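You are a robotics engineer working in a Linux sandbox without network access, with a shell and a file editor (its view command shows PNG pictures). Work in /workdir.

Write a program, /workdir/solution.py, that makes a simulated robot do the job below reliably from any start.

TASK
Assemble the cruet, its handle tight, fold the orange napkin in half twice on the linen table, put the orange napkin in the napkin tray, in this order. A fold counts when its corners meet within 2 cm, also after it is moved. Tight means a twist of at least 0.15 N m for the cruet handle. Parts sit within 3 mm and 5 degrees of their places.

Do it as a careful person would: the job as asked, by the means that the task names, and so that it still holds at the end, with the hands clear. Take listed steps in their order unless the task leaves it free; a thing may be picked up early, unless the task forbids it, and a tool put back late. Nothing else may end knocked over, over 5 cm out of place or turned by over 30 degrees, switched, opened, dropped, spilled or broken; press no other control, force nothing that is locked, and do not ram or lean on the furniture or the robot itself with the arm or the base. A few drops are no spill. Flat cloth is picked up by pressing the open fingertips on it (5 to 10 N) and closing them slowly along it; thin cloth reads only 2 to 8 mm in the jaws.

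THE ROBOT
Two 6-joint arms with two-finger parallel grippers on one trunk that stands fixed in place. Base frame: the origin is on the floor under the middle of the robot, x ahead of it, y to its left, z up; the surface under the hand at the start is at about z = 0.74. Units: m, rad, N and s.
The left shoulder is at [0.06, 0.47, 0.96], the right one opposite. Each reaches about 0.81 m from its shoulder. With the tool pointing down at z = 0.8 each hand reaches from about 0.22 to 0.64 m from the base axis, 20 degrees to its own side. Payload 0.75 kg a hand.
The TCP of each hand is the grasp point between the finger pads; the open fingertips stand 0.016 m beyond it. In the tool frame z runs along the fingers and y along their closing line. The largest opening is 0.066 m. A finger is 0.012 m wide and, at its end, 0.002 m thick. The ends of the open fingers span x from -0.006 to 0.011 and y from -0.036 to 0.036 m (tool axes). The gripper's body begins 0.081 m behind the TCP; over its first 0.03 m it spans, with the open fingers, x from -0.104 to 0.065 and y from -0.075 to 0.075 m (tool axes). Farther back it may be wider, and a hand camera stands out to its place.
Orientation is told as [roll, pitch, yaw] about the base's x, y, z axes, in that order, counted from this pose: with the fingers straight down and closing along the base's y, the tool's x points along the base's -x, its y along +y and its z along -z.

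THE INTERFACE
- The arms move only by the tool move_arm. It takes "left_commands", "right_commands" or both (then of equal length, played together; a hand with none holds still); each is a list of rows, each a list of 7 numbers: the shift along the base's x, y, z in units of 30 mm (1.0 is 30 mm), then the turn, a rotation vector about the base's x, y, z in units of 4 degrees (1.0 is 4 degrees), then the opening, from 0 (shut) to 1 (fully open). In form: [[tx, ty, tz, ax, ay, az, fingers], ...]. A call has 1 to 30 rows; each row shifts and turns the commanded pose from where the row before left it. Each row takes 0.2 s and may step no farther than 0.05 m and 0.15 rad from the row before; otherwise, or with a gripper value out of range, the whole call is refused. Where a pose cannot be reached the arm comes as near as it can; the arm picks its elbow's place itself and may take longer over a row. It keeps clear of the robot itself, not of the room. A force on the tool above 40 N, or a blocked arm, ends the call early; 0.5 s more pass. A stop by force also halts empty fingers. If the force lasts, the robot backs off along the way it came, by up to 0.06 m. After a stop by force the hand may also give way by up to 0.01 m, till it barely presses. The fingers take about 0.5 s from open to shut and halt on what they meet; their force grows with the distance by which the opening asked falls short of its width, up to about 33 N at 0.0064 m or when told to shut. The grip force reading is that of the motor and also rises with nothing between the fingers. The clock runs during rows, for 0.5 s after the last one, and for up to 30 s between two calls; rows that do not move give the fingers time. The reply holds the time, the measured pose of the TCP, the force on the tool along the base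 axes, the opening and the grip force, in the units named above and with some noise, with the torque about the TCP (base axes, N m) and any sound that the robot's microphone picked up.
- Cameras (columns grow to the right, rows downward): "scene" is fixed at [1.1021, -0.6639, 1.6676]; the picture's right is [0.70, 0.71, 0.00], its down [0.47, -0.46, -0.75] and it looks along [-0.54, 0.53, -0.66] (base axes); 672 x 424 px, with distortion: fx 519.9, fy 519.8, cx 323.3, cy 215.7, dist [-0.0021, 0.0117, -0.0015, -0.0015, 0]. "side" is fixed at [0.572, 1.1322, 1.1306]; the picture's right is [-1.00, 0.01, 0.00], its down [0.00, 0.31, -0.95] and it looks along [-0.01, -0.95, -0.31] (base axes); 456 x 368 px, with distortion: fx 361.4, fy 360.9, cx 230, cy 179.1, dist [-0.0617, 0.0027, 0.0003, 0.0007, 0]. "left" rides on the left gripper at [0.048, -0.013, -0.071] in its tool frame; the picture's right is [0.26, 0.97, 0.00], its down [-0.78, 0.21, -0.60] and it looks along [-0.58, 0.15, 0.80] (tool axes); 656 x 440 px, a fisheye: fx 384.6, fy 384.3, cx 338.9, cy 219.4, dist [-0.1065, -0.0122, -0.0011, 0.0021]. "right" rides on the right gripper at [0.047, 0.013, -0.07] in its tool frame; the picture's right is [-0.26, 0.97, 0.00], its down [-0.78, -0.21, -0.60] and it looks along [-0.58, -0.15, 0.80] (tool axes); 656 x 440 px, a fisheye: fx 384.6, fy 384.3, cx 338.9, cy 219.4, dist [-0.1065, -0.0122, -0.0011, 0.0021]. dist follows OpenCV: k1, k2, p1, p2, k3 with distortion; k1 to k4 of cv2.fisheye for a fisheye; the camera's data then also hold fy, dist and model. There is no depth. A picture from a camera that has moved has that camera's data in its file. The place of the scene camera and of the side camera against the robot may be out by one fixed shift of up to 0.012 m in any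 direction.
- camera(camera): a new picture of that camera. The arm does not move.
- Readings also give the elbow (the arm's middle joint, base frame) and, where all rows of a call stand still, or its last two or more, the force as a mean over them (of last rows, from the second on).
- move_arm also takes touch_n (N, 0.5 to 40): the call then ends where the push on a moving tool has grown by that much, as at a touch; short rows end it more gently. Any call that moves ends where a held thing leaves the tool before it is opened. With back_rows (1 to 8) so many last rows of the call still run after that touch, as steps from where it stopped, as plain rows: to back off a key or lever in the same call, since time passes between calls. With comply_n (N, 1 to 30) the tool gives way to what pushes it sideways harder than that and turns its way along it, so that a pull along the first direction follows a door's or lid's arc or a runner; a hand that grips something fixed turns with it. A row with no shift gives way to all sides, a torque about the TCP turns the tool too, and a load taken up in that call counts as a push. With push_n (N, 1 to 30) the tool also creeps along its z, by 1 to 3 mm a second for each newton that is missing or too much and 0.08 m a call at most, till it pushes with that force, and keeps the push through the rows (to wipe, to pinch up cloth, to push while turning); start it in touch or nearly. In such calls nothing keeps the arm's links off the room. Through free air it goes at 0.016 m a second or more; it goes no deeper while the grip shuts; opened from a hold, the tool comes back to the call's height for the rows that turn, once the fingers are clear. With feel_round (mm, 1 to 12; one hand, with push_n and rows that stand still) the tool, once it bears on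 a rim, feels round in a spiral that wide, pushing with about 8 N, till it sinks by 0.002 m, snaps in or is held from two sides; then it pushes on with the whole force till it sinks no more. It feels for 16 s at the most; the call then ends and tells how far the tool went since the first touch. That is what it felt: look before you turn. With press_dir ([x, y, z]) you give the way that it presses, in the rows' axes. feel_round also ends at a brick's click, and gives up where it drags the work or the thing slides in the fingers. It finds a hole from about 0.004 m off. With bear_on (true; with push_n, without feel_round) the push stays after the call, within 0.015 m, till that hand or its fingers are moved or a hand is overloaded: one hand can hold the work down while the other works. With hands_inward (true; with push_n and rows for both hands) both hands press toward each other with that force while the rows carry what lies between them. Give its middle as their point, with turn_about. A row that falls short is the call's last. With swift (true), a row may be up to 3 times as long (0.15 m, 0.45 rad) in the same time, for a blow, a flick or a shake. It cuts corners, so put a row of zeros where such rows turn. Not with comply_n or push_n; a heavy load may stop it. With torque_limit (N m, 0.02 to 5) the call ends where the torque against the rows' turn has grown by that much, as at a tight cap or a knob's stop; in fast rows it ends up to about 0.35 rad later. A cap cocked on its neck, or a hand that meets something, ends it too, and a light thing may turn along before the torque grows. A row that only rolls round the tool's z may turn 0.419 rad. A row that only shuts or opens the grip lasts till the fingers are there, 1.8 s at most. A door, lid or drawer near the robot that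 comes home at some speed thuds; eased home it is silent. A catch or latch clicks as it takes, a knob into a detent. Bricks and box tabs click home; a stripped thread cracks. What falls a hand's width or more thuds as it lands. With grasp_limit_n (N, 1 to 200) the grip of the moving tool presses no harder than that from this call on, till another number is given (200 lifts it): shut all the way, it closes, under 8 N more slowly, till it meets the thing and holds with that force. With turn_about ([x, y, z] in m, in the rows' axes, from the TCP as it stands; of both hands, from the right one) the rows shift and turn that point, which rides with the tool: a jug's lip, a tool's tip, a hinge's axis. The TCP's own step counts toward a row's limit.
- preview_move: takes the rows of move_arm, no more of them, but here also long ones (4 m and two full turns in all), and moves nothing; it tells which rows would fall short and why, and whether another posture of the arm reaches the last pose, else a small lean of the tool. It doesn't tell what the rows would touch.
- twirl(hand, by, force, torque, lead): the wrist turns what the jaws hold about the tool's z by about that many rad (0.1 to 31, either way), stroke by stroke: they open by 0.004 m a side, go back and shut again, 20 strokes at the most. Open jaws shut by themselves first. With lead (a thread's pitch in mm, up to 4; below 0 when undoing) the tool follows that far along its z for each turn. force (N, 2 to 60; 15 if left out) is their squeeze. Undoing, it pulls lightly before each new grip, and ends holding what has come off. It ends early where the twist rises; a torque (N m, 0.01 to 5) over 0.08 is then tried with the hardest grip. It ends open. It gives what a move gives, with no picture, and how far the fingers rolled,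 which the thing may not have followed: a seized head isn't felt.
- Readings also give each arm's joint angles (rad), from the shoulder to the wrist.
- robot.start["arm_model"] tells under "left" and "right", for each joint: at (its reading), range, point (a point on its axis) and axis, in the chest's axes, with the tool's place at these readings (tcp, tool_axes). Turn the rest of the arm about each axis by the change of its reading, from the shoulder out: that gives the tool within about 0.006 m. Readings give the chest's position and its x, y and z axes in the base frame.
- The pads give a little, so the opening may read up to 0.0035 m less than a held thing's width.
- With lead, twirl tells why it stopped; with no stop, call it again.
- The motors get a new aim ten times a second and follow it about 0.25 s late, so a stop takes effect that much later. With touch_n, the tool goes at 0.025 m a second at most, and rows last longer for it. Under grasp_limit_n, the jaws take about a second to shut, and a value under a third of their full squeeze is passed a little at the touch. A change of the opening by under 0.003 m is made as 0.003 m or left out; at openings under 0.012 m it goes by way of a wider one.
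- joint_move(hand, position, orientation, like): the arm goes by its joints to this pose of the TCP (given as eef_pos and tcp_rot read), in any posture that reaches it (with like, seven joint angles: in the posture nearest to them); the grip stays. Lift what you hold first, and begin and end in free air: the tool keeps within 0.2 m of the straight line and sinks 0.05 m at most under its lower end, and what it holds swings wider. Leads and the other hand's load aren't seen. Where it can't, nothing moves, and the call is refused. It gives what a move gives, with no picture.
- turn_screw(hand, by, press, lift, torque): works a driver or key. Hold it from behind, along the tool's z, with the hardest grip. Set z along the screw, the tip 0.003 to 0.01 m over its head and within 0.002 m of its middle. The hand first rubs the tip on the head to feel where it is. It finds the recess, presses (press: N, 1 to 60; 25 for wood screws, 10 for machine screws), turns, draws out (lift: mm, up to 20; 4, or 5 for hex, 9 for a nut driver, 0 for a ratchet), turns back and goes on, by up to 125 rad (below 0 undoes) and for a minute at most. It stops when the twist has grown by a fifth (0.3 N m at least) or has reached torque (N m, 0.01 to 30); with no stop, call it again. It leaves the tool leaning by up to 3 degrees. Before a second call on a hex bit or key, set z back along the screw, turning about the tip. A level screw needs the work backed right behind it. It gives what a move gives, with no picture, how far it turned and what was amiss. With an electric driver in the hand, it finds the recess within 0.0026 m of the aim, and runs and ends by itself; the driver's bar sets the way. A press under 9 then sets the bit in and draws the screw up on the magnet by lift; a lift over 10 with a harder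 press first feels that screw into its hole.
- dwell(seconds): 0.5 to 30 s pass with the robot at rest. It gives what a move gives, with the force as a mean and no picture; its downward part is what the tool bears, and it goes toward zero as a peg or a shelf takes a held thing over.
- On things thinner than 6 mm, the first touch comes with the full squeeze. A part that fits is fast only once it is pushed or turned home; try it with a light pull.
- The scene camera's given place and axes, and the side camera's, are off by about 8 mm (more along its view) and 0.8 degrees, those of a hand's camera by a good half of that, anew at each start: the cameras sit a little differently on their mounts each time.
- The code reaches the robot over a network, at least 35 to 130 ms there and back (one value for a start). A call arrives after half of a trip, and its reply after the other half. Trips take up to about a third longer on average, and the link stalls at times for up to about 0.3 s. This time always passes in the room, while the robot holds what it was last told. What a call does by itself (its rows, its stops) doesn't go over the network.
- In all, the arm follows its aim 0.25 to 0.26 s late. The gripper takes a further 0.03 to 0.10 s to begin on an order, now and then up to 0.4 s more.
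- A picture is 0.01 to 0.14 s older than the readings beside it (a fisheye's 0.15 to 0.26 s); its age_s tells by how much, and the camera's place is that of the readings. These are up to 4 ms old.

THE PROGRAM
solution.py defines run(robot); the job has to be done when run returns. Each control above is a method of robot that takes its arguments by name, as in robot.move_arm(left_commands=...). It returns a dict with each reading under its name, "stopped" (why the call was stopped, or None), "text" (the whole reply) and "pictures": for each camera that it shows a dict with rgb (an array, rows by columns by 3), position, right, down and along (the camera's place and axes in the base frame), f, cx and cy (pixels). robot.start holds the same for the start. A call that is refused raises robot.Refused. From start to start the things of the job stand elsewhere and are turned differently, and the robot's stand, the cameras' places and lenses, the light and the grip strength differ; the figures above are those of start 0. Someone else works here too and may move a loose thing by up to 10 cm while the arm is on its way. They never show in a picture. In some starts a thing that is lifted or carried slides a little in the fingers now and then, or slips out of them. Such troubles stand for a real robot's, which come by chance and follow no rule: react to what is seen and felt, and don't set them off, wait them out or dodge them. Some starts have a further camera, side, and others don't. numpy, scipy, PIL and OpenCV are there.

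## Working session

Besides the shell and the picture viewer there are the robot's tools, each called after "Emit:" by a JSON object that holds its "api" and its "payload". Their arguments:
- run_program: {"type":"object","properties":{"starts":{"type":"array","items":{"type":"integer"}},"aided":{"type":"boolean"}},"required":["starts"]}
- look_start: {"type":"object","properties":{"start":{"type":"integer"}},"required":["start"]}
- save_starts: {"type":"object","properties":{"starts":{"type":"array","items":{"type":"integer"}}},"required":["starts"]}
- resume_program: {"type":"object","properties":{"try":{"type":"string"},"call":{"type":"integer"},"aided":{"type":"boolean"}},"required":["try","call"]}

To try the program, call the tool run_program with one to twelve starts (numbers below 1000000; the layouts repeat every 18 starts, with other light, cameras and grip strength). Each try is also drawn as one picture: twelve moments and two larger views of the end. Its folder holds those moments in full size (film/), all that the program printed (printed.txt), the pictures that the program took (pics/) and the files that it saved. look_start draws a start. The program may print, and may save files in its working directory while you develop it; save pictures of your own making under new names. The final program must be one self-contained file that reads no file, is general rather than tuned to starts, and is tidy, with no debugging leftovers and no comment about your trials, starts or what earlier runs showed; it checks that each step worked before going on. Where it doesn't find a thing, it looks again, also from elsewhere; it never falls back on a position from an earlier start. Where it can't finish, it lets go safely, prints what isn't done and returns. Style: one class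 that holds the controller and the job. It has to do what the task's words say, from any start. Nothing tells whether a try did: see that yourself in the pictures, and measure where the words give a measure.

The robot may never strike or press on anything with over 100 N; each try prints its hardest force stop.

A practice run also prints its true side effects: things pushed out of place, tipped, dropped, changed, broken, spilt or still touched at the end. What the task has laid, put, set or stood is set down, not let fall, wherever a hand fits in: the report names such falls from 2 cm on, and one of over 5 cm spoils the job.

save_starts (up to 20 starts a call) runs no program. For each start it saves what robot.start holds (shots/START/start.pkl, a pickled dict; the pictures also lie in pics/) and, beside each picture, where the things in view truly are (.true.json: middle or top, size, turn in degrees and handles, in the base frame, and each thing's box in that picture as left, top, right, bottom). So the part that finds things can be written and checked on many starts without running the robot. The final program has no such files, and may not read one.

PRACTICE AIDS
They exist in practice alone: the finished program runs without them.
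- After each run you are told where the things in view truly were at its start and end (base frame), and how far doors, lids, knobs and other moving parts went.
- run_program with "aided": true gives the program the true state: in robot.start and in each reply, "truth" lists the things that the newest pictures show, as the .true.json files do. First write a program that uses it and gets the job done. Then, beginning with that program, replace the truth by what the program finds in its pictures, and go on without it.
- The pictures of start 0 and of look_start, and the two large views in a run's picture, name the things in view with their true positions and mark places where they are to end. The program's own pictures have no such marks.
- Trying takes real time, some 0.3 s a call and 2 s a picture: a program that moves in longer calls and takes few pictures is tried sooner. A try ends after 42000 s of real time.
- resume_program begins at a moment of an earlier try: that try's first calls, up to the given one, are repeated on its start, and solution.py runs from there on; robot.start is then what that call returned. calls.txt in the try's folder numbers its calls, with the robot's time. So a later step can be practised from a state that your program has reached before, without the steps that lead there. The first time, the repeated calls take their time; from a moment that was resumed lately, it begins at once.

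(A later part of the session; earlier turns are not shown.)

```bash
cd /workdir && cat src/50_cruet.py
```

```text
    # ---- Assembling the cruet ----

    def carry(self, pose, height):
        """Take the right hand up to a height, across and down to a pose."""
        tcp, tool = self.pose("right")
        return self.move({"right": (at_height(tcp, max(height, tcp[2])), tool)},
                         {"right": (at_height(pose[0], max(height, pose[0][2])), pose[1])}, {"right": pose})

    def rise(self, hand, height, step=0.015):
        tcp, tool = self.pose(hand)
        return self.move({hand: (tcp + UP * height, tool)}, step=step)

    def holds(self, name):
        return abs(self.width("right") + 0.0015 - 2 * PARTS[name].radius) < 0.0035

    def held_pose(self):
        tcp, tool = self.pose("right")
        return tcp + tool @ self.held[0], tool @ self.held[1]

    def room(self, name, tips, yaw, reach):
        """The gap between all but a part and open fingers that reach so far to each side, up to what is ample."""
        spots = tips + np.outer([-reach - 0.014, -reach, reach, reach + 0.014], bearing(yaw + np.pi / 2))
        return min([norm(spots[:, :2] - (x, y)).min() - outer
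                    for x, y, _, outer, _, top in self.solids(name) if top > tips[2] - 0.004] + [0.022])

    def clear_yaw(self, name, foot):
        """The yaw at which open fingers round a standing part keep farthest from all else."""
        return max(np.radians(np.arange(-75, 110, 5)),
                   key=lambda yaw: self.room(name, foot + UP * PARTS[name].grip_z, yaw, 0.036) - 0.002 * abs(yaw - 0.3))

    def tray_views(self):
        """Pictures of the cruet tray and the table round it, from one side after another."""
        for yaw, back in ((0.0, 0.12), (0.0, 0.21), (-1.4, 0.1), (1.4, 0.13), (0.0, 0.0), (0.8, -0.03), (-0.9, -0.03),
                          (-1.15, 0.32)):
            self.carry(viewpoint(self.stand[0], 0.27, yaw, back), CLEAR_Z + 0.06)
            view = self.look("right")
            self.sight_stand(view)
            yield view

    def take_stock(self, wanted):
        """Look for the wanted parts; returns those that are not seen standing."""
        fits = {name: NO_MATCH for name in PARTS if name not in self.seated}
        former = {name: self.places.pop(name) for name in fits if name in self.places}
        for view in self.tray_views():
            for name in [name for name in fits if name not in self.places]:
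                fits[name] = max(fits[name], self.best_match(view, name), key=lambda fit: fit.merit)
                if fits[name].merit >= SURE:
                    self.places[name] = fits[name].place
            if all(name in self.places for name in wanted):
                break
        self.places = {**former, **self.places, **{name: fit.place for name, fit in fits.items() if fit.merit > LIKELY}}
        return [name for name in wanted if fits[name].merit <= LIKELY]

    def hover_over(self, name):
        """Bring the open fingers over a part, following it if it was moved; returns whether they are over it."""
        part = PARTS[name]
        self.arms["right"].opening = min(OPENING, 2 * part.radius + 0.022)
        for _ in range(4):
            foot = self.places[name]
            height = max(CLEAR_Z, foot[2] + part.height + 0.013) + TIP
            self.carry((at_height(foot, height), pointing_down(self.clear_yaw(name, foot))), height + 0.01)
            if self.sight_part(self.look("right"), name):
                if norm(self.places[name] - foot) < 0.006:
                    return True
            elif self.take_stock([name]):
                break
        return False

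    def pick(self, name):
        """Grip a standing part; returns whether it is in the fingers."""
        if not self.hover_over(name):
            return False
        foot, axes = self.places[name], pointing_down(heading(-self.pose("right")[1][:, 0]))
        if self.move({"right": (foot + UP * (PARTS[name].grip_z + TIP), axes)}, step=0.006, touch_n=12):
            return False
        leaning = name in self.handled and norm(foot - self.seat(name)) < PARTS[name].radius + 0.01
        if not (self.sight_part(self.look("right"), name) and norm(self.places[name] - foot) < 0.005):
            if not leaning:
                return False
            self.places[name] = foot
        tcp, tool = self.pose("right")
        self.held = (self.places[name] - tcp) @ tool * [1, 0, 1], turn([0, np.arctan2(*tool[2, [0, 2]]), 0])
        self.set_opening(["right"], 0, rows=4)
        self.handled.add(name)
        return self.holds(name)

    def holding_at(self, name, foot):
        """The tool pose that holds the part upright with its foot at a place."""
        axes = pointing_down(self.clear_yaw(name, at_height(foot, min(foot[2], self.seat(name)[2]))))
        axes = turn(np.cross(axes @ self.held[1][:, 2], UP)) @ axes
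        return foot - axes @ self.held[0], axes

    def wiggle(self, hand, radius):
        """Lead the fingertips round in a small spiral by the wrist, whose joints stick least."""
        arm = self.arms[hand]
        aim = inverse(arm.read, arm.aim, self.angles(hand)) - arm.senses * FRICTION * [0, 0, 0, 1, 1, 0]
        spiral = [(radius * t / 0.27 + 0.003) * np.array([0, 0, 0, np.cos(14 * t), np.sin(14 * t), 0])
                  for t in np.linspace(0.2, 1, 16)]
        self.send({hand: [forward(arm.read, aim + offset)[:2] for offset in spiral + [0, 0]]})

    def sink_to(self, z):
        """Lower the held part's foot to a height, wiggling it if it catches; returns whether it got there."""
        self.lower("right", self.held_pose()[0][2] - z)
        if self.held_pose()[0][2] > z + 0.002:
            self.wiggle("right", 0.0025)
        return self.held_pose()[0][2] < z + 0.002

    def is_down(self, name, level):
        """Whether the held part has reached a level, and not merely slid or swung in the fingers."""
        axis = self.held[1][:, 2]
        self.sight_held(self.look("right"), name)
        return self.held_pose()[0][2] < level + 0.004 and norm(self.held[1][:, 2] - axis) < 0.1

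    def insert(self, name):
        """Carry the held part to the stand and lower it into its seat; returns whether it is down."""
        mouth = RING_Z if name in POTS else ROD_Z
        bottom = THREAD_Z if name == "handle" else PARTS[name].seat[2]
        height = CLEAR_Z + 0.008
        for _ in range(10):
            seat = self.seat(name)
            pose = self.holding_at(name, at_height(seat, height))
            self.carry(pose, pose[0][2])
            view = self.look("right")
            if not self.holds(name) or not self.sight_held(view, name):
                return False
            if not self.sight_stand(view):
                self.rise("right", 0.08)
                self.places.pop(name)
                self.note_stand(self.find_stand(STANDING))
            level = self.stand[0][2] + mouth
            if norm(self.seat(name) - seat) > 0.006:
                height = CLEAR_Z + 0.008
            elif height > level + 0.014:
                height = level + 0.011
            else:
                self.settle("right", self.holding_at(name, at_height(self.seat(name), level + 0.004)), self.held[0])
                if self.holds(name) and self.sink_to(level - 0.007):
                    level = self.stand[0][2] + bottom
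                    self.lower("right", self.held_pose()[0][2] - level + 0.002, step=0.004, touch_n=14)
                    if self.is_down(name, level):
                        return True
        return False

    def put_back(self, name, foot):
        """Stand the held part where it was taken from."""
        self.carry(self.holding_at(name, foot + 0.015 * UP), CLEAR_Z + self.held[0][2])
        self.lower("right", 0.02, touch_n=6)

    def release(self, name):
        if self.holds(name):
            self.places[name] = self.held_pose()[0]
        self.relax("right")
        self.set_opening(["right"], 2 * PARTS[name].radius + 0.014, rows=4)
        self.rise("right", max(CLEAR_Z + TIP - self.pose("right")[0][2], 0.045))
        self.reset_aim("right")

    def hover_over_fallen(self, name, fit):
        """Bring the open fingers over a match for a fallen part; returns the match from there, or None."""
        self.arms["right"].opening = min(OPENING, 2 * PARTS[name].radius + 0.014)
        for _ in range(3):
            spot = at_height(fit.middle - 0.015 * bearing(fit.yaw), CLEAR_Z + 0.02)
            outward = heading(self.outward("right", spot))
            self.unroll("right")
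            if not self.reaches("right", astride(PARTS[name], spot, outward)):
                break
            for yaw in (outward, fit.yaw):
                self.carry(astride(PARTS[name], spot, yaw), CLEAR_Z + 0.05)
            before, fit = fit, self.search_fallen(self.look("right"), name, fit.middle, 0.03)
            if fit.merit < LIKELY:
                break
            if norm((fit.middle - before.middle)[:2]) < 0.01 and np.cos(fit.yaw - before.yaw) > 0.9:
                return fit
        return None

    def find_fallen(self, name):
        """Look for a part that lies or leans, from afar and then from close above."""
        fits = [self.search_fallen(view, name, self.stand[0], 0.3) for view in self.tray_views()]
        for fit in sorted(fits, key=lambda fit: -fit.merit):
            fit = fit.merit > LIKELY and self.hover_over_fallen(name, fit)
            if fit:
                return fit
        raise Unfinished(f"the {name} is not to be seen within reach")

    def pick_fallen(self, name, fit):
        """Grip a fallen part across, where there is room; returns how far from its waist toward its top."""
        part, axis = PARTS[name], fit.axes[:, 2]
        shift = max(np.linspace(-1, 1, 9) * (part.height - part.waist) / 2.2, key=lambda shift: self.room(
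            name, fit.middle + shift * axis, fit.yaw, part.radius + 0.008) - 0.1 * abs(shift))
        place, tool = astride(part, fit.middle + shift * axis + 0.002 * UP, fit.yaw)
        self.move({"right": (at_height(place, CLEAR_Z + TIP), tool)})
        self.move({"right": (place, tool)}, step=0.006, touch_n=12)
        if self.tips("right")[2] < fit.middle[2] + shift * axis[2]:
            self.set_opening(["right"], 0, rows=4)
        return shift

    def stand_up(self, name):
        """Lay a fallen part on the open table, grip it anew from nearer its top and stand it there."""
        def at(height, lean, shift=0.0):
            return astride(part, off(RIGHTING, -shift, 0, height), RIGHTING.yaw, lean)

        self.stand_back()
        part, fit = PARTS[name], self.find_fallen(name)
        shift = self.pick_fallen(name, fit)
        if self.holds(name):
            self.rise("right", CLEAR_Z + 0.045 - self.pose("right")[0][2])
            self.unroll("right")
            self.carry(at(part.radius + 0.012, np.pi / 2 - fit.tilt, shift), CLEAR_Z)
        if self.holds(name):
            self.lower("right", 0.011)
            self.set_opening(["right"], 2 * part.radius + 0.006)
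            pose = at(part.radius + 0.003, RIGHTING.lean)
            self.move({"right": pose})
            self.settle("right", pose, TIPS, 0.002)
            self.set_opening(["right"], 0, rows=4)
            self.move(*[{"right": at(0.045, RIGHTING.lean - swing)} for swing in (0.0, np.pi / 2)])
        upright = self.holds(name)
        if upright:
            self.lower("right", 0.048 - part.waist, touch_n=6)
        self.release(name)
        self.places[name] = RIGHTING.origin if upright else at_height(fit.middle, TRAY_Z)

    def sits(self, name):
        """Look whether a part stands upright in its seat, and stand it up if it has fallen over."""
        view = self.look("right")
        if not (self.sight_stand(view) and self.sight_part(view, name)) and self.take_stock([name]):
            self.stand_up(name)
        return norm((self.places[name] - self.seat(name)) * [1, 1, 0.4]) < 0.0028

    def fit_part(self, name):
        """Make one try at seating a part; returns whether it sits."""
        lifted = self.pick(name)
        origin = self.places[name]
        try:
            lifted = lifted and not self.insert(name)
        finally:
            if lifted and self.holds(name):
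                self.put_back(name, origin)
            self.release(name)
        return self.sits(name)

    def fit_parts(self, *names):
        """Seat parts in turn; one that will not go is tried again when the others are out of its way."""
        for name in 2 * names:
            if name not in self.seated and any(self.fit_part(name) for _ in range(4)):
                self.seated.add(name)
        if not self.seated.issuperset(names):
            raise Unfinished(f"the {' and the '.join(sorted(set(names) - self.seated))} could not be seated")

    def turn_handle(self, home, stroke):
        """Grip the handle and turn it, bearing on it to keep the stand still.

        Returns whether the stroke's torque was reached and, roughly, the twist on the handle at the stroke's end."""
        self.roll("right", -stroke.angle / 2 - self.angles("right")[5], 0.145)
        friction = abs(self.reading["right_wrist_torque"][2])
        self.sight_stand(self.look("right"))
        back = at_height(home - self.seat("handle"), 0)
        place = self.seat("handle") + back * min(0.15, 0.002 / max(norm(back), 0.001))
        pose = place + UP * (stroke.grip_z + TIP), pointing_down(heading(-self.pose("right")[1][:, 0]))
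        self.carry(pose, pose[0][2])
        self.settle("right", pose, np.zeros(3))
        self.set_opening(["right"], 0, rows=4)
        self.lower("right", stroke.push)
        stopped = self.holds("handle") and self.roll("right", stroke.angle, stroke.step, torque_limit=stroke.torque)
        felt = Record(reached="torque" in (stopped or ""), twist=self.reading["right_wrist_torque"][2] - friction)
        if stopped:
            self.roll("right", 0.07, 0.03)    # the wrist swings back after a stop
        else:
            self.relax("right")
        self.set_opening(["right"], 2 * PARTS["handle"].radius + 0.012, rows=4)
        if stopped:
            self.reset_aim("right")
        return felt

    def screw_down(self, home):
        """Returns whether the handle takes well over the twist asked or, if the fingers slip before, at least that."""
        if not any(self.turn_handle(home, RUN_DOWN).reached for _ in range(8)):
            return False
        twists = []
        for _ in range(4):
            felt = self.turn_handle(home, NIP_UP)
            if felt.reached:
                return True
            twists.append(felt.twist)
        return np.mean(twists) > TIGHT

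    def tighten(self):
        home = self.seat("handle")
        tight = any(self.screw_down(home) for _ in range(3))
        self.rise("right", 0.05)
        if not tight:
            raise Unfinished("the handle does not get tight")

    def assemble_cruet(self):
        self.note_stand(self.find_stand(STANDING))
        missing = self.take_stock(PARTS)
        if missing:
            raise Unfinished("not to be seen: " + ", ".join(missing))
        self.fit_parts("column")
        self.fit_parts("pepper", "salt", "oregano", "mustard")
        self.fit_parts("handle")
        self.tighten()
        self.note_stand(self.find_stand(STANDING))
```

```bash
cd /workdir && cat src/10_head.py src/40_see.py
```

```text
"""Assemble the cruet, fold the orange napkin twice and lay it in the napkin tray."""
import re
from itertools import cycle
from types import SimpleNamespace as Record

import cv2
import numpy as np
from scipy.optimize import least_squares
from scipy.spatial.transform import Rotation

HANDS = ("left", "right")
UP = np.array([0.0, 0.0, 1.0])
UPRIGHT = np.eye(3)
FINGERS_DOWN = np.diag([-1.0, 1.0, -1.0])
JOINTS = [0, 1, 3, 4, 5, 6]           # the readings that belong to real joints
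OPENING = 0.066
TIP = 0.016                           # fingertips beyond the TCP
TIPS = np.array([0.0033, 0, TIP])     # their middle, in the tool frame
TABLE_Z = 0.74
TRAY_Z = TABLE_Z + 0.004              # floor of the cruet tray
CLOTH_Z = TABLE_Z + 0.001
SIDE = {"left": 1, "right": -1}

# A joint rests off its aim by its sag and its friction; both grow with gravity's lever (m).
SAG = np.array([0.0, 0.026, 0.018, 0.063, 0.040, 0.0])
FRICTION = np.array([0.0045, 0.001, 0.0, 0.0033, 0.0024, 0.0057])
FRICTION_BY_LEVER = np.array([0.0, 0.0154, 0.028, 0.058, 0.018, 0.0])

# How far an arm may be from its model (joints, shift, base tilt, turn of its camera), and the scene camera.
ARM_DOUBT = np.r_[np.radians([1.2, 0.5, 0.5, 3, 3, 3]), [0.004] * 3, np.radians([0.3, 0.3, 0.4, 0.4, 0.4])]
SCENE_DOUBT = np.r_[[0.01] * 3, [0.012] * 3]

# How far a thing's place (3) and turn (3) may be from where it is expected.
ROUGH = [0.02, 0.02, 0.01, 0.06, 0.06, 0.2]
STANDING = [0.01, 0.01, 0.0015, 0.002, 0.002, 0.1]
FALLEN = [0.01, 0.01, 0.001, 0.015, 0.015, 0.2]
GRIPPED = [0.005, 0.001, 0.005, 0.004, 0.04, 0.001]

# Merits of a match between a shape and a picture.
LIKELY, SURE = 0.45, 0.6
NO_MATCH = Record(merit=0.0)

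# Straight edges of a finger's silhouette and two convex blocks that cover it:
# tool frame, y counted outward from the pad.
FINGER_EDGES = np.array([[(15.48, 17.39, -20), (8.2, 1.69, 16)],
                         [(7.5, 0.07, 15.86), (-1, 0.07, 15.86)],
                         [(-1.62, 0.07, 15.86), (-15.74, 3.94, -25)]]) / 1000
FINGER_BLOCKS = np.array([
    [(8.5, 0, 16), (-2, 0, 16), (8.5, 2, 16), (-2, 2, 16),
     (20, 5, -42), (20, 28, -42), (-22, 5, -42), (-22, 28, -42)],
    [(-22, 5, -42), (-22, 30, -42), (28, 6, -45), (28, 32, -45),
     (28, 7, -64), (28, 32, -64), (-32, 8, -70), (-32, 45, -70)]]) / 1000


def turned_shape(solids, circles, rims=()):
    """A thing made of upright tubes (x, y, inner r, outer r, z0, z1) with circular edges (x, y, r, z)."""
    return Record(solids=np.array(solids) / 1000, circles=np.array([*rims, *circles]) / 1000, rims=len(rims))


def cruet_part(colour, seat, height, grip_z, waist, shape, profile):
    """seat: its place on the stand; grip_z, waist: the heights at which it is gripped standing and fallen over;
    shape, profile: its edges from above and from the side."""
    return Record(colour=colour, seat=np.array(seat), height=height, grip_z=grip_z, waist=waist,
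                  shape=shape, profile=profile, radius=shape.solids[0, 3])


def pot(colour, x, y, r):
    body, shoulder, cap = (0, 0, 0, r, 0, 46), (0, 0, 0, 0.9 * r, 47, 50.5), (0, 0, 0, 0.8 * r, 52, 58)
    cap_edges = [(0, 0, 0.8 * r, 58), (0, 0, 0.8 * r, 52)]
    return cruet_part(colour, (x, y, 0.012), 0.062, 0.02, 0.025,
                      turned_shape([body, cap], cap_edges + [(0, 0, r, 46), (0, 0, r, 1.3)]),
                      turned_shape([body, shoulder, cap], cap_edges + [(0, 0, r, 0.8)]))


COLUMN = turned_shape([(0, 0, 0, 10.3, 0, 55)], [(0, 0, 10.3, 55), (0, 0, 3.1, 55), (0, 0, 10.3, 0)])
HANDLE = turned_shape([(0, 0, 0, 12.5, 20, 35.7), (0, 0, 0, 11, 0, 10.5), (0, 0, 0, 9, 36, 39)],
                      [(0, 0, 12.5, 35.7), (0, 0, 12.5, 20), (0, 0, 11, 10.5), (0, 0, 11, 0)])
HANDLE_PROFILE = turned_shape([(0, 0, 0, 12.7, 21.5, 36), (0, 0, 0, 10.8, 0, 12.3), (0, 0, 0, 4.5, 12.3, 19)],
                              [(0, 0, 12.7, 36), (0, 0, 12.7, 21.5), (0, 0, 10.8, 12.3), (0, 0, 10.8, 0)])
PARTS = {"column": cruet_part("brown", (0, 0, 0.012), 0.055, 0.02, 0.028, COLUMN, COLUMN),
         "handle": cruet_part("gold", (0, 0, 0.067), 0.041, 0.007, 0.026, HANDLE, HANDLE_PROFILE),
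         "mustard": pot("gold", -0.0333, -0.0333, 23.9), "oregano": pot("green", -0.0333, 0.0333, 18.4),
         "pepper": pot("black", 0.0333, 0.0333, 20.9), "salt": pot("white", 0.0333, -0.0333, 16)}
POTS = ("mustard", "oregano", "pepper", "salt")
RINGS = [(*PARTS[name].seat[:2] * 1000, PARTS[name].radius * 1000 + 4) for name in POTS]
RING_Z = 0.024
ROD_Z = 0.078
THREAD_Z = 0.070
CLEAR_Z = TRAY_Z + ROD_Z + 0.013      # above all of the cruet but its fitted handle
STAND_RADIUS = 0.0764
STAND = turned_shape(
    [(0, 0, 0, 76.4, 9, 12), (0, 0, 0, 2.8, 12, 76)] + [(x, y, r - 3.5, r, 12, 24) for x, y, r in RINGS],
    [(0, 0, 76.4, 12.3)] + [(x, y, r - inset, z) for x, y, r in RINGS for inset, z in ((3.5, 24), (0, 12.3), (3.5, 12))],
    [(x, y, r, 24) for x, y, r in RINGS])
BRASS = np.array([0.3, 0.7, -0.8])    # colour weights under which a ring's rim stands out

# Where a fallen part is stood up again: on the open table, with the hand tipping square to the arm.
RIGHTING = Record(origin=np.array([0.42, -0.06, CLOTH_Z]), yaw=-0.72, lean=0.87)

# Strokes that screw the handle on; for the last one the pads, which hold best, lie on its knob.
RUN_DOWN = Record(angle=4.0, step=0.135, grip_z=0.01, push=0.003, torque=0.06)
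NIP_UP = Record(angle=0.6, step=0.03, grip_z=0.022, push=0.007, torque=0.22)
TIGHT = 0.15

HALF = 0.177                          # of the napkin's side
RIM, RIM_Z = 0.23, TABLE_Z + 0.03     # the napkin tray's rim

# Where the arms reach well: the middle of the open napkin's near hem and of the folded one's, each facing
# into the cloth, and the point to which the strip's end is drawn before it is turned over.
OPEN_HEM = Record(origin=np.array([0.352, -0.01, CLOTH_Z]), yaw=0.0)
FOLDED_HEM = Record(origin=np.array([0.456, -0.1, CLOTH_Z]), yaw=0.94)
FAR_END = Record(origin=np.array([0.48, -0.05, CLOTH_Z]), yaw=-0.25)
RAISED_CORNER = np.array([0.395, -0.115, TABLE_Z + 0.16])
STRIP = 0.168

# How the napkin lies after no, one and two folds.
SPREAD = Record(name="open", size=(2 * HALF, 2 * HALF), yaw=OPEN_HEM.yaw)
HALVED = Record(name="folded in half", size=(2 * HALF, HALF), yaw=FOLDED_HEM.yaw - np.pi / 2)
QUARTERED = Record(name="folded twice", size=(HALF, HALF), yaw=FAR_END.yaw)

# Cloth gives as it is laid, so a held hem is aimed this far off the lower one (ahead, left), and a held end with
# its left fingers this far off the lower end's open corners.
HEM_AIM = (-0.0055, -0.005)
END_AIM = (0.012, 0.142)


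def under(slants, rolls, gap=0.03, opening=0.06, height=0.005, grip=(0.025, 0.024), swivel=0.0, lean=0.0,
          pitch=0.78, spin=0.0):
    """A way to slip the lower finger under a raised hem.

    slants, rolls: of the hand against the hem, as it enters and as it grips; gap: from the raised point;
    height: of the lower finger's tip; grip: how far from the corner's two edges; swivel: further slant for the grip;
    lean: of the hand as it looks for the corner; pitch, spin: of the tool."""
    return Record(**locals())


UNDER_PLEAT = under((0.65, 0.25), (0.5, 0.0), opening=0.055)
UNDER_CORNER = under((0.78, 0.3), (0.6, 0.0), gap=0.078, opening=OPENING, height=0.007)
UNDER_FOLD = under((0.7, 0.5), (0.8, 0.0), gap=0.008, height=0.007, grip=(0.022, 0.024), swivel=0.65)
UNDER_PAIR = under((0.79, 0.79), (0.55, 0.55), grip=(0.022, 0.024), lean=0.35, pitch=0.7, spin=np.pi)
UNDER_SIDE = under((0.28, 0.0), (0.35, 0.0), opening=0.055, grip=(0.028, 0.085), spin=np.pi)

# Tilts of the open and the shut hand with which the first fold is scooped up, in turn until both layers come.
BITES = ((0.01, 0.05), (0.035, 0.08), (-0.015, 0.025))

# Paths of the fingertips (ahead, height, pitch and the left hand's roll), with a look before each new leg.
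LAYING_OUT = ((-0.02, 0.342), (0.06, 0.292), (0.16, 0.19, 0.1))
LAYING_BACK = ((0.175, 0.128, 0.2), (0.125, 0.09, 0.5), (0.065, 0.035, 0.4, 0.1))
LAYING_ANEW = ((0.1, 0.085, 0.4), (0.165, 0.16, 0.15), (0.165, 0.135, 0.2), (0.12, 0.1, 0.5), (0.065, 0.043, 0.4, 0.1))
LAYING_DOWN = ((0.029, 0.012, 0.15),)
FLIPPING = (((-0.205, 0.17, -0.15),),
            ((-0.168, 0.158, -0.35), (-0.1, 0.092, -0.5), (-0.07, 0.06, -0.5)),
            ((-0.038, 0.022, -0.55), (-0.024, 0.006, -0.55)))
CARRYING = ((-0.17, 0.085, 0.7), (-0.06, 0.08, 0.7), (0.02, 0.05, 0.6), (0.05, 0.014, 0.3))


class Unfinished(Exception):
    """A step that could not be done."""


class Missed(Unfinished):
    """A try at the napkin that failed and may be made again."""


    # ---- Seeing the cruet ----

    def solids(self, *but):
        """The tubes that make up everything known on the cruet tray, in the base frame."""
        things = [(PARTS[name].shape, place, UPRIGHT) for name, place in self.places.items() if name not in but]
        if self.stand and "stand" not in but:
            things.append((STAND, *self.stand))
        return [(*(place + axes @ [x, y, 0])[:2], inner, outer + 0.001, z0 + place[2], z1 + place[2])
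                for shape, place, axes in things for x, y, inner, outer, z0, z1 in shape.solids]

    def fit_stand(self, view, pose, spread):
        """Fit the stand, with the parts that sit on it, to a picture."""
        shape = Record(**vars(STAND))
        for name in sorted(self.seated):
            x, y, z = PARTS[name].seat
            shape.solids = np.r_[shape.solids, PARTS[name].shape.solids + (x, y, 0, 0, z, z)]
            shape.circles = np.r_[shape.circles, PARTS[name].shape.circles[:1] + (x, y, 0, z)]
        return fit_shape(view, shape, pose, spread, 0.004, self.solids("stand", *self.seated))

    def search_stand(self, view, near, spread):
        """Search a picture for the stand's four rings, or the caps of the pots in them, and fit the stand to it."""
        grid = level_grid(at_height(near, TRAY_Z), 0.24, 0.001)
        scores = []
        for name in POTS:
            part = PARTS[name]
            radius, z = part.shape.circles[0, 2:] + (0, part.seat[2]) if name in self.seated else (part.radius + 0.002, RING_Z)
            scores.append(cv2.dilate(circle_score(view, grid + z * UP, radius, 0.0015), np.ones((5, 5))))
        guesses = []
        for yaw in np.radians(np.arange(0, 360, 5)):
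            spots = [np.round(turn(UP * yaw) @ PARTS[name].seat / 0.001).astype(int)[:2] for name in POTS]
            total = sum(np.roll(score, -spot, (0, 1)) for score, spot in zip(scores, spots))
            total = cv2.blur(total, (3, 3))
            best = np.unravel_index(total.argmax(), total.shape)
            guesses.append((total[best], yaw, grid[best]))
        guesses = [g for i, g in enumerate(guesses) if g[0] >= max(guesses[i - 1][0], guesses[(i + 1) % 72][0])]
        fits = [self.fit_stand(view, (place, turn(UP * yaw)), spread)
                for _, yaw, place in sorted(guesses, key=lambda g: -g[0])[:4]]
        return max(fits, key=lambda fit: fit.support)

    def colour_share(self, view, name, fit, others):
        """How much of a fitted part shows the colours that it should."""
        part = PARTS[name]
        _, _, radius, z = part.shape.circles[0]
        patches = [(part.colour, 0.65 * radius, z + 0.003 * (name == "handle"))]
        if name in POTS:
            patches = [("chrome", 0.7 * radius, z + 0.002), (part.colour, 0.93 * part.radius, 0.048)]
        shares = []
        for colour, r, z in patches:
            a = np.linspace(0, 2 * np.pi, 40, endpoint=False)
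            local = np.c_[r * np.cos(a), r * np.sin(a), z + 0 * a]
            if name in POTS:
                local = local[unhidden(local, (view.place - fit.place) @ fit.axes, part.shape.solids)]
            points = fit.place + local @ fit.axes.T
            pixels = project(view, points)
            seen = (sample(view.free, pixels) > 0.99) & unhidden(points, view.place, others)
            shares.append(coloured(sample(view.rgb, pixels), colour)[seen].mean() if seen.sum() > 3 else 0.0)
        return min(shares)

    def search_part(self, view, name, near, half):
        """The best match for an upright part whose foot lies within half of near."""
        part, others = PARTS[name], self.solids(name)
        grid = level_grid(near, half + 0.025, 0.001)
        score = sum(weight * circle_score(view, grid + UP * z, radius, 0.0008)
                    for weight, (_, _, radius, z) in zip((1, 0.5), part.shape.circles[[0, 2]]))
        score[np.abs(grid - near)[..., :2].max(2) > half] = 0
        for x, y, inner, outer, _, z1 in others:
            if inner == 0 and outer > 0.005 and z1 > near[2] + 0.008:
                score[norm(grid[..., :2] - (x, y)) < outer + part.radius - 0.008] = 0
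        fits, tracked = [], half < 0.03
        for peak in peaks(score, 4 if tracked else 14):
            fit = fit_shape(view, part.shape, (grid[peak], UPRIGHT), STANDING, 0.0025, others)
            colour = np.clip(self.colour_share(view, name, fit, others) / 0.6, 0.75 * tracked, 1.0)
            fit.merit = fit.support * colour * min(1.0, fit.count / 100)
            fits.append(fit)
        return max(fits, key=lambda fit: fit.merit, default=NO_MATCH)

    def fit_fallen(self, view, name, middle, axes):
        """Fit a part that lies or leans to a picture, and judge the match by its edges and the colour of its side."""
        part, others = PARTS[name], self.solids(name)
        fit = max((fit_shape(view, part.profile, (middle - axes[:, 2] * height, axes), FALLEN, 0.004, others)
                   for height in np.linspace(0.3, 0.56, 3) * part.height), key=lambda fit: fit.support)
        fit = fit_shape(view, part.profile, (fit.place, fit.axes), FALLEN, 0.003, others)
        axis = fit.axes[:, 2]
        fit.middle, fit.yaw, fit.tilt = fit.place + axis * part.waist, heading(-axis), np.arccos(axis[2])
        across = np.cross(axis, unit(fit.middle - view.place))
        side = level_grid([1.25, 0, 0], 1, 0.25)[..., :2] @ [axis * part.height / 3, unit(across) * part.radius * 0.75]
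        pixels = project(view, fit.place + side)
        share = np.mean(coloured(sample(view.rgb, pixels), part.colour) * sample(view.free, pixels))
        fit.merit = fit.support * np.minimum([share / 0.7, fit.count / 100, (norm(across) / 0.75) ** 2], 1).prod()
        return fit

    def search_fallen(self, view, name, near, half):
        """The best match for a part within half of near that lies on the table, or lies or leans on something."""
        part, yaws, fits = PARTS[name], np.radians(np.arange(0, 180, 12)), []
        for rise, tilts in ((-0.002, [1.57]), (0.02, [1.57, 1.1, 0.7])):
            grid = level_grid(at_height(near, TRAY_Z + part.radius + rise), half + 0.035, 0.0015)
            tint = cv2.blur(np.float32(coloured(sample(view.rgb, project(view, grid)), part.colour)), (11, 11))
            scores = bar_scores(view, grid, 1.05 * part.radius, 0.85 * part.height, yaws) * np.minimum(tint, 0.6)
            fits += [self.fit_fallen(view, name, grid[peak], tipped(yaws[scores.argmax(0)[peak]] + flip, tilt))
                     for peak in peaks(scores.max(0), 5) for flip in (0, np.pi) for tilt in tilts]
        return max(fits, key=lambda fit: fit.merit, default=NO_MATCH)

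    def seat(self, name):
        return self.stand[0] + self.stand[1] @ PARTS[name].seat

    def note_stand(self, fit):
        self.stand = fit.place, turn(UP * heading(fit.axes[:, 0]))
        self.places.update({name: self.seat(name) for name in self.seated})

    def sight_stand(self, view):
        """Bring the stand's pose up to date; returns whether the view shows the stand."""
        fit = self.fit_stand(view, self.stand, STANDING)
        if fit.support < 0.55:
            fit = self.search_stand(view, self.stand[0], STANDING)
        if fit.support < 0.55 or fit.count < 120:
            return False
        self.note_stand(fit)
        return True

    def best_match(self, view, name):
        """The best match for an upright part: where it was, else round the stand or, once handled, on it."""
        centre, best = self.stand[0], NO_MATCH
        searches = [(self.places[name], 0.02)] if name in self.places else []
        searches.append((centre - 0.001 * UP, 0.3))
        if name in self.handled:
            searches += [(self.seat(name), 0.01)] + [(centre + UP * z, STAND_RADIUS) for z in (0.012, RING_Z)]
        for near, half in searches:
            if best.merit < SURE:
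                best = max(best, self.search_part(view, name, near, half), key=lambda fit: fit.merit)
        return best

    def sight_part(self, view, name):
        """Bring an upright part's place up to date; returns whether the view shows the part."""
        fit = self.best_match(view, name)
        if fit.merit > LIKELY:
            self.places[name] = fit.place
        return fit.merit > LIKELY

    def sight_held(self, view, name):
        """Bring the held part's pose up to date, as it may have slid; returns whether the view shows it."""
        tcp, tool = self.pose("right")
        riding = Record(**{**vars(view), "place": (view.place - tcp) @ tool, "axes": tool.T @ view.axes})
        shape, (place, axes) = PARTS[name].shape, self.held
        fit = fit_shape(riding, shape, self.held, GRIPPED, 0.003)
        slid = [(0, z, 0) for z in np.arange(-0.004, 0.025, 0.002)]
        swung = [(x, z, pitch) for x in (-0.005, 0, 0.005) for z in (-0.005, 0, 0.005, 0.01) for pitch in (-0.2, 0, 0.2)]
        for enough, changes in ((0.8, slid), (0.6, swung)):
            for x, z, pitch in changes if fit.support < enough else ():
                guess = turn([0, pitch, 0]) @ (place + [x, 0, z]), turn([0, pitch, 0]) @ axes
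                fit = max(fit, fit_shape(riding, shape, guess, GRIPPED, 0.002), key=lambda fit: fit.support)
        if fit.support > 0.45:
            self.held = fit.place, fit.axes
        self.places[name] = self.held_pose()[0]
        return fit.support > 0.45
```

```bash
cd /workdir && cat src/45_survey.py src/80_run.py; cat solution.py; cat dev/fall.py
```

```text
    def find_stand(self, spread):
        """Look for the cruet stand from where the right hand is, then from above the right half of the table."""
        for spot in (None, (0.42, -0.35), (0.3, -0.25), (0.3, -0.5), (0.55, -0.45), (0.52, -0.2)):
            if spot:
                self.move({"right": (at_height(spot, TABLE_Z + 0.27), FINGERS_DOWN)}, step=0.04)
            view = self.look("right")
            fit = self.search_stand(view, view.place + 0.13 * bearing(heading(view.axes[:, 2])), spread)
            if fit.support > 0.6:
                return fit
        raise Unfinished("the cruet stand is not to be seen")

    def sight_marks(self, camera, stand, corners):
        """Take a picture and note the napkin's corners and the stand's rings in it."""
        view, marks = self.look(camera), {}
        for index, corner in enumerate(corners):
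            corner = cloth_corner(view, corner, inward_ways(corners, index), 0.07)
            if corner is not None:
                marks[index] = corner
        if norm(view.place - stand) < 0.33:
            fit = self.search_stand(view, stand, ROUGH)
            if fit.support > 0.6 and fit.count > 250:
                for name in POTS:
                    ray = fit.place + fit.axes @ at_height(PARTS[name].seat, RING_Z) - view.place
                    marks[name] = view.place + ray * (TRAY_Z + RING_Z - view.place[2]) / ray[2]
        self.note_marks(view, marks)

    def survey(self):
        """Look at the stand and the napkin from several sides, to learn where the hands and cameras truly are."""
        for hand in HANDS:
            self.reset_aim(hand)
        uncalibrated = set(HANDS)
        for _ in range(3):
            self.sightings, self.marks = [], {}
            stand, corners = self.find_stand(ROUGH).place, (cloth_outline([self.look("scene")], 0.0) or self.find_napkin(SPREAD)).corners
            near, left, right = (corners[0] + corners[1]) / 2, (corners[0] + corners[3]) / 2, corners[1:3].mean(0)
            self.sight_marks("scene", stand, corners)
            for stations in (((near, 0.23, 0.0, 0.02), (stand, 0.14, 0.0, 0.05)),
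                             ((corners[0], 0.12, -0.8, 0.05), (stand, 0.14, -1.2, 0.05)),
                             ((left, 0.23, -1.57, 0.04), (stand, 0.14, 1.2, 0.05)),
                             ((corners[3], 0.12, -0.8, 0.08), (right, 0.23, 1.57, 0.04)),
                             ((left, 0.2, 0.0, 0.17), (corners[1], 0.16, 0.8, 0.05)),
                             ((corners[0], 0.25, -0.8, 0.02), (stand, 0.22, 0.2, 0.15))):
                self.move({hand: viewpoint(*station) for hand, station in zip(HANDS, stations)}, step=0.04)
                uncalibrated = {hand for hand in sorted(uncalibrated) if self.calibrate_camera(hand) < 0.85}
                for hand in HANDS:
                    self.sight_marks(hand, stand, corners)
            if self.calibrate_arms() > 0.9 and all(name in self.marks for name in POTS):
                return
        raise Unfinished("the cameras' views do not agree")

    # ---- The whole job ----

    def persist(self, step):
        """Do a step, beginning anew when the napkin was missed."""
        for attempts_left in (3, 2, 1, 0):
            try:
                return step()
            except Missed:
                if not attempts_left:
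                    raise
                self.set_down()

    def run(self):
        steps = [("looking round", self.survey), ("assembling the cruet", self.assemble_cruet),
                 ("the napkin's first fold", self.first_fold), ("its second fold", self.second_fold),
                 ("putting it in the napkin tray", self.put_away)]
        try:
            while steps:
                self.persist(steps[0][1])
                steps.pop(0)
            print("The cruet is assembled and the folded napkin lies in its tray.")
        except (Unfinished, self.robot.Refused) as trouble:
            print(f"Stopped because {trouble}. Not done: {', '.join(name for name, _ in steps)}.")
            self.set_down()
        self.stand_back()


def run(robot):
    Job(robot).run()
import sys; sys.path[:0]=['/workdir/dev']
from fall import *
def run(robot):
    st,n=(('154_start22/fit_part7*','salt'),('178_start26/fit_part90','oregano'))[variant()]
    j=F(robot,st); j.reading=robot.start; j.handled.add(n); j.arms['right'].opening=0; j.reset_aim('right'); j.release(n); j.sits(n)
    j.fit_parts(n); j.pics('scene'); print(j.robot.true('orange napkin'))
from n4 import *
def topple(j,name,rng):
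    """drop a part somewhere along its way, tilted; returns the true tilt"""
    if not j.pick(name): j.release(name); return None
    a,b=j.places[name],j.seat(name); t=rng.uniform(0,1.1); p=a+(b-a)*t+np.r_[rng.normal(0,.015,2),0]
    on=norm((p-j.stand[0])[:2])<.1
    place,tool=j.holding_at(name,at_height(p,CLEAR_Z+.008))
    j.carry((place,tool),place[2])
    lean=rng.uniform(0,.3) if on and name in POTS else .5
    tool=turn(lean*np.cross(j.outward('right',p)@turn(UP*rng.uniform(-1.5,1.5)),UP))@tool
    j.move({'right':(place,tool)}); j.set_opening(['right'],.066,rows=8); j.places.pop(name)
    j.move({'right':(place+.05*UP,pointing_down(0))}); j.reset_aim('right'); j.robot.camera(camera='scene'); T=j.robot.true(FULL[name])
    print(f'[{j.robot.n}] DROPPED',name,T and (T['centre'],T['tilt'])); return T and T['tilt']
def tl(s,n):
    t=s.robot.true(FULL[n]); return t and f"true{i(t['centre'])} tilt{t['tilt']}"
class F(N4):
    def search_fallen(s,v,n,near,half):
        f=super().search_fallen(v,n,near,half)
        if half<.1 and f.merit: print(f'[{s.robot.n}] close {f.merit:.2f}',i(f.place+f.axes[:,2]*PARTS[n].height/2),f'tilt{np.degrees(f.tilt):.0f} yaw{np.degrees(f.yaw):.0f}',tl(s,n))
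        return f
    def stand_up(s,n):
        s.busy=(FULL[n],); so=s.set_opening
        def f(*a,**k):
            r=so(*a,**k); s.pics('scene','right'); print(f'[{s.robot.n}] opening',s.W(),i(s.tips('right')),tl(s,n)); return r
        s.set_opening=f
        try: super().stand_up(n)
        except Unfinished as e: print('FAIL',e)
        finally: del s.set_opening
        s.pics('right'); print(f'[{s.robot.n}] STOOD',n,tl(s,n))
```

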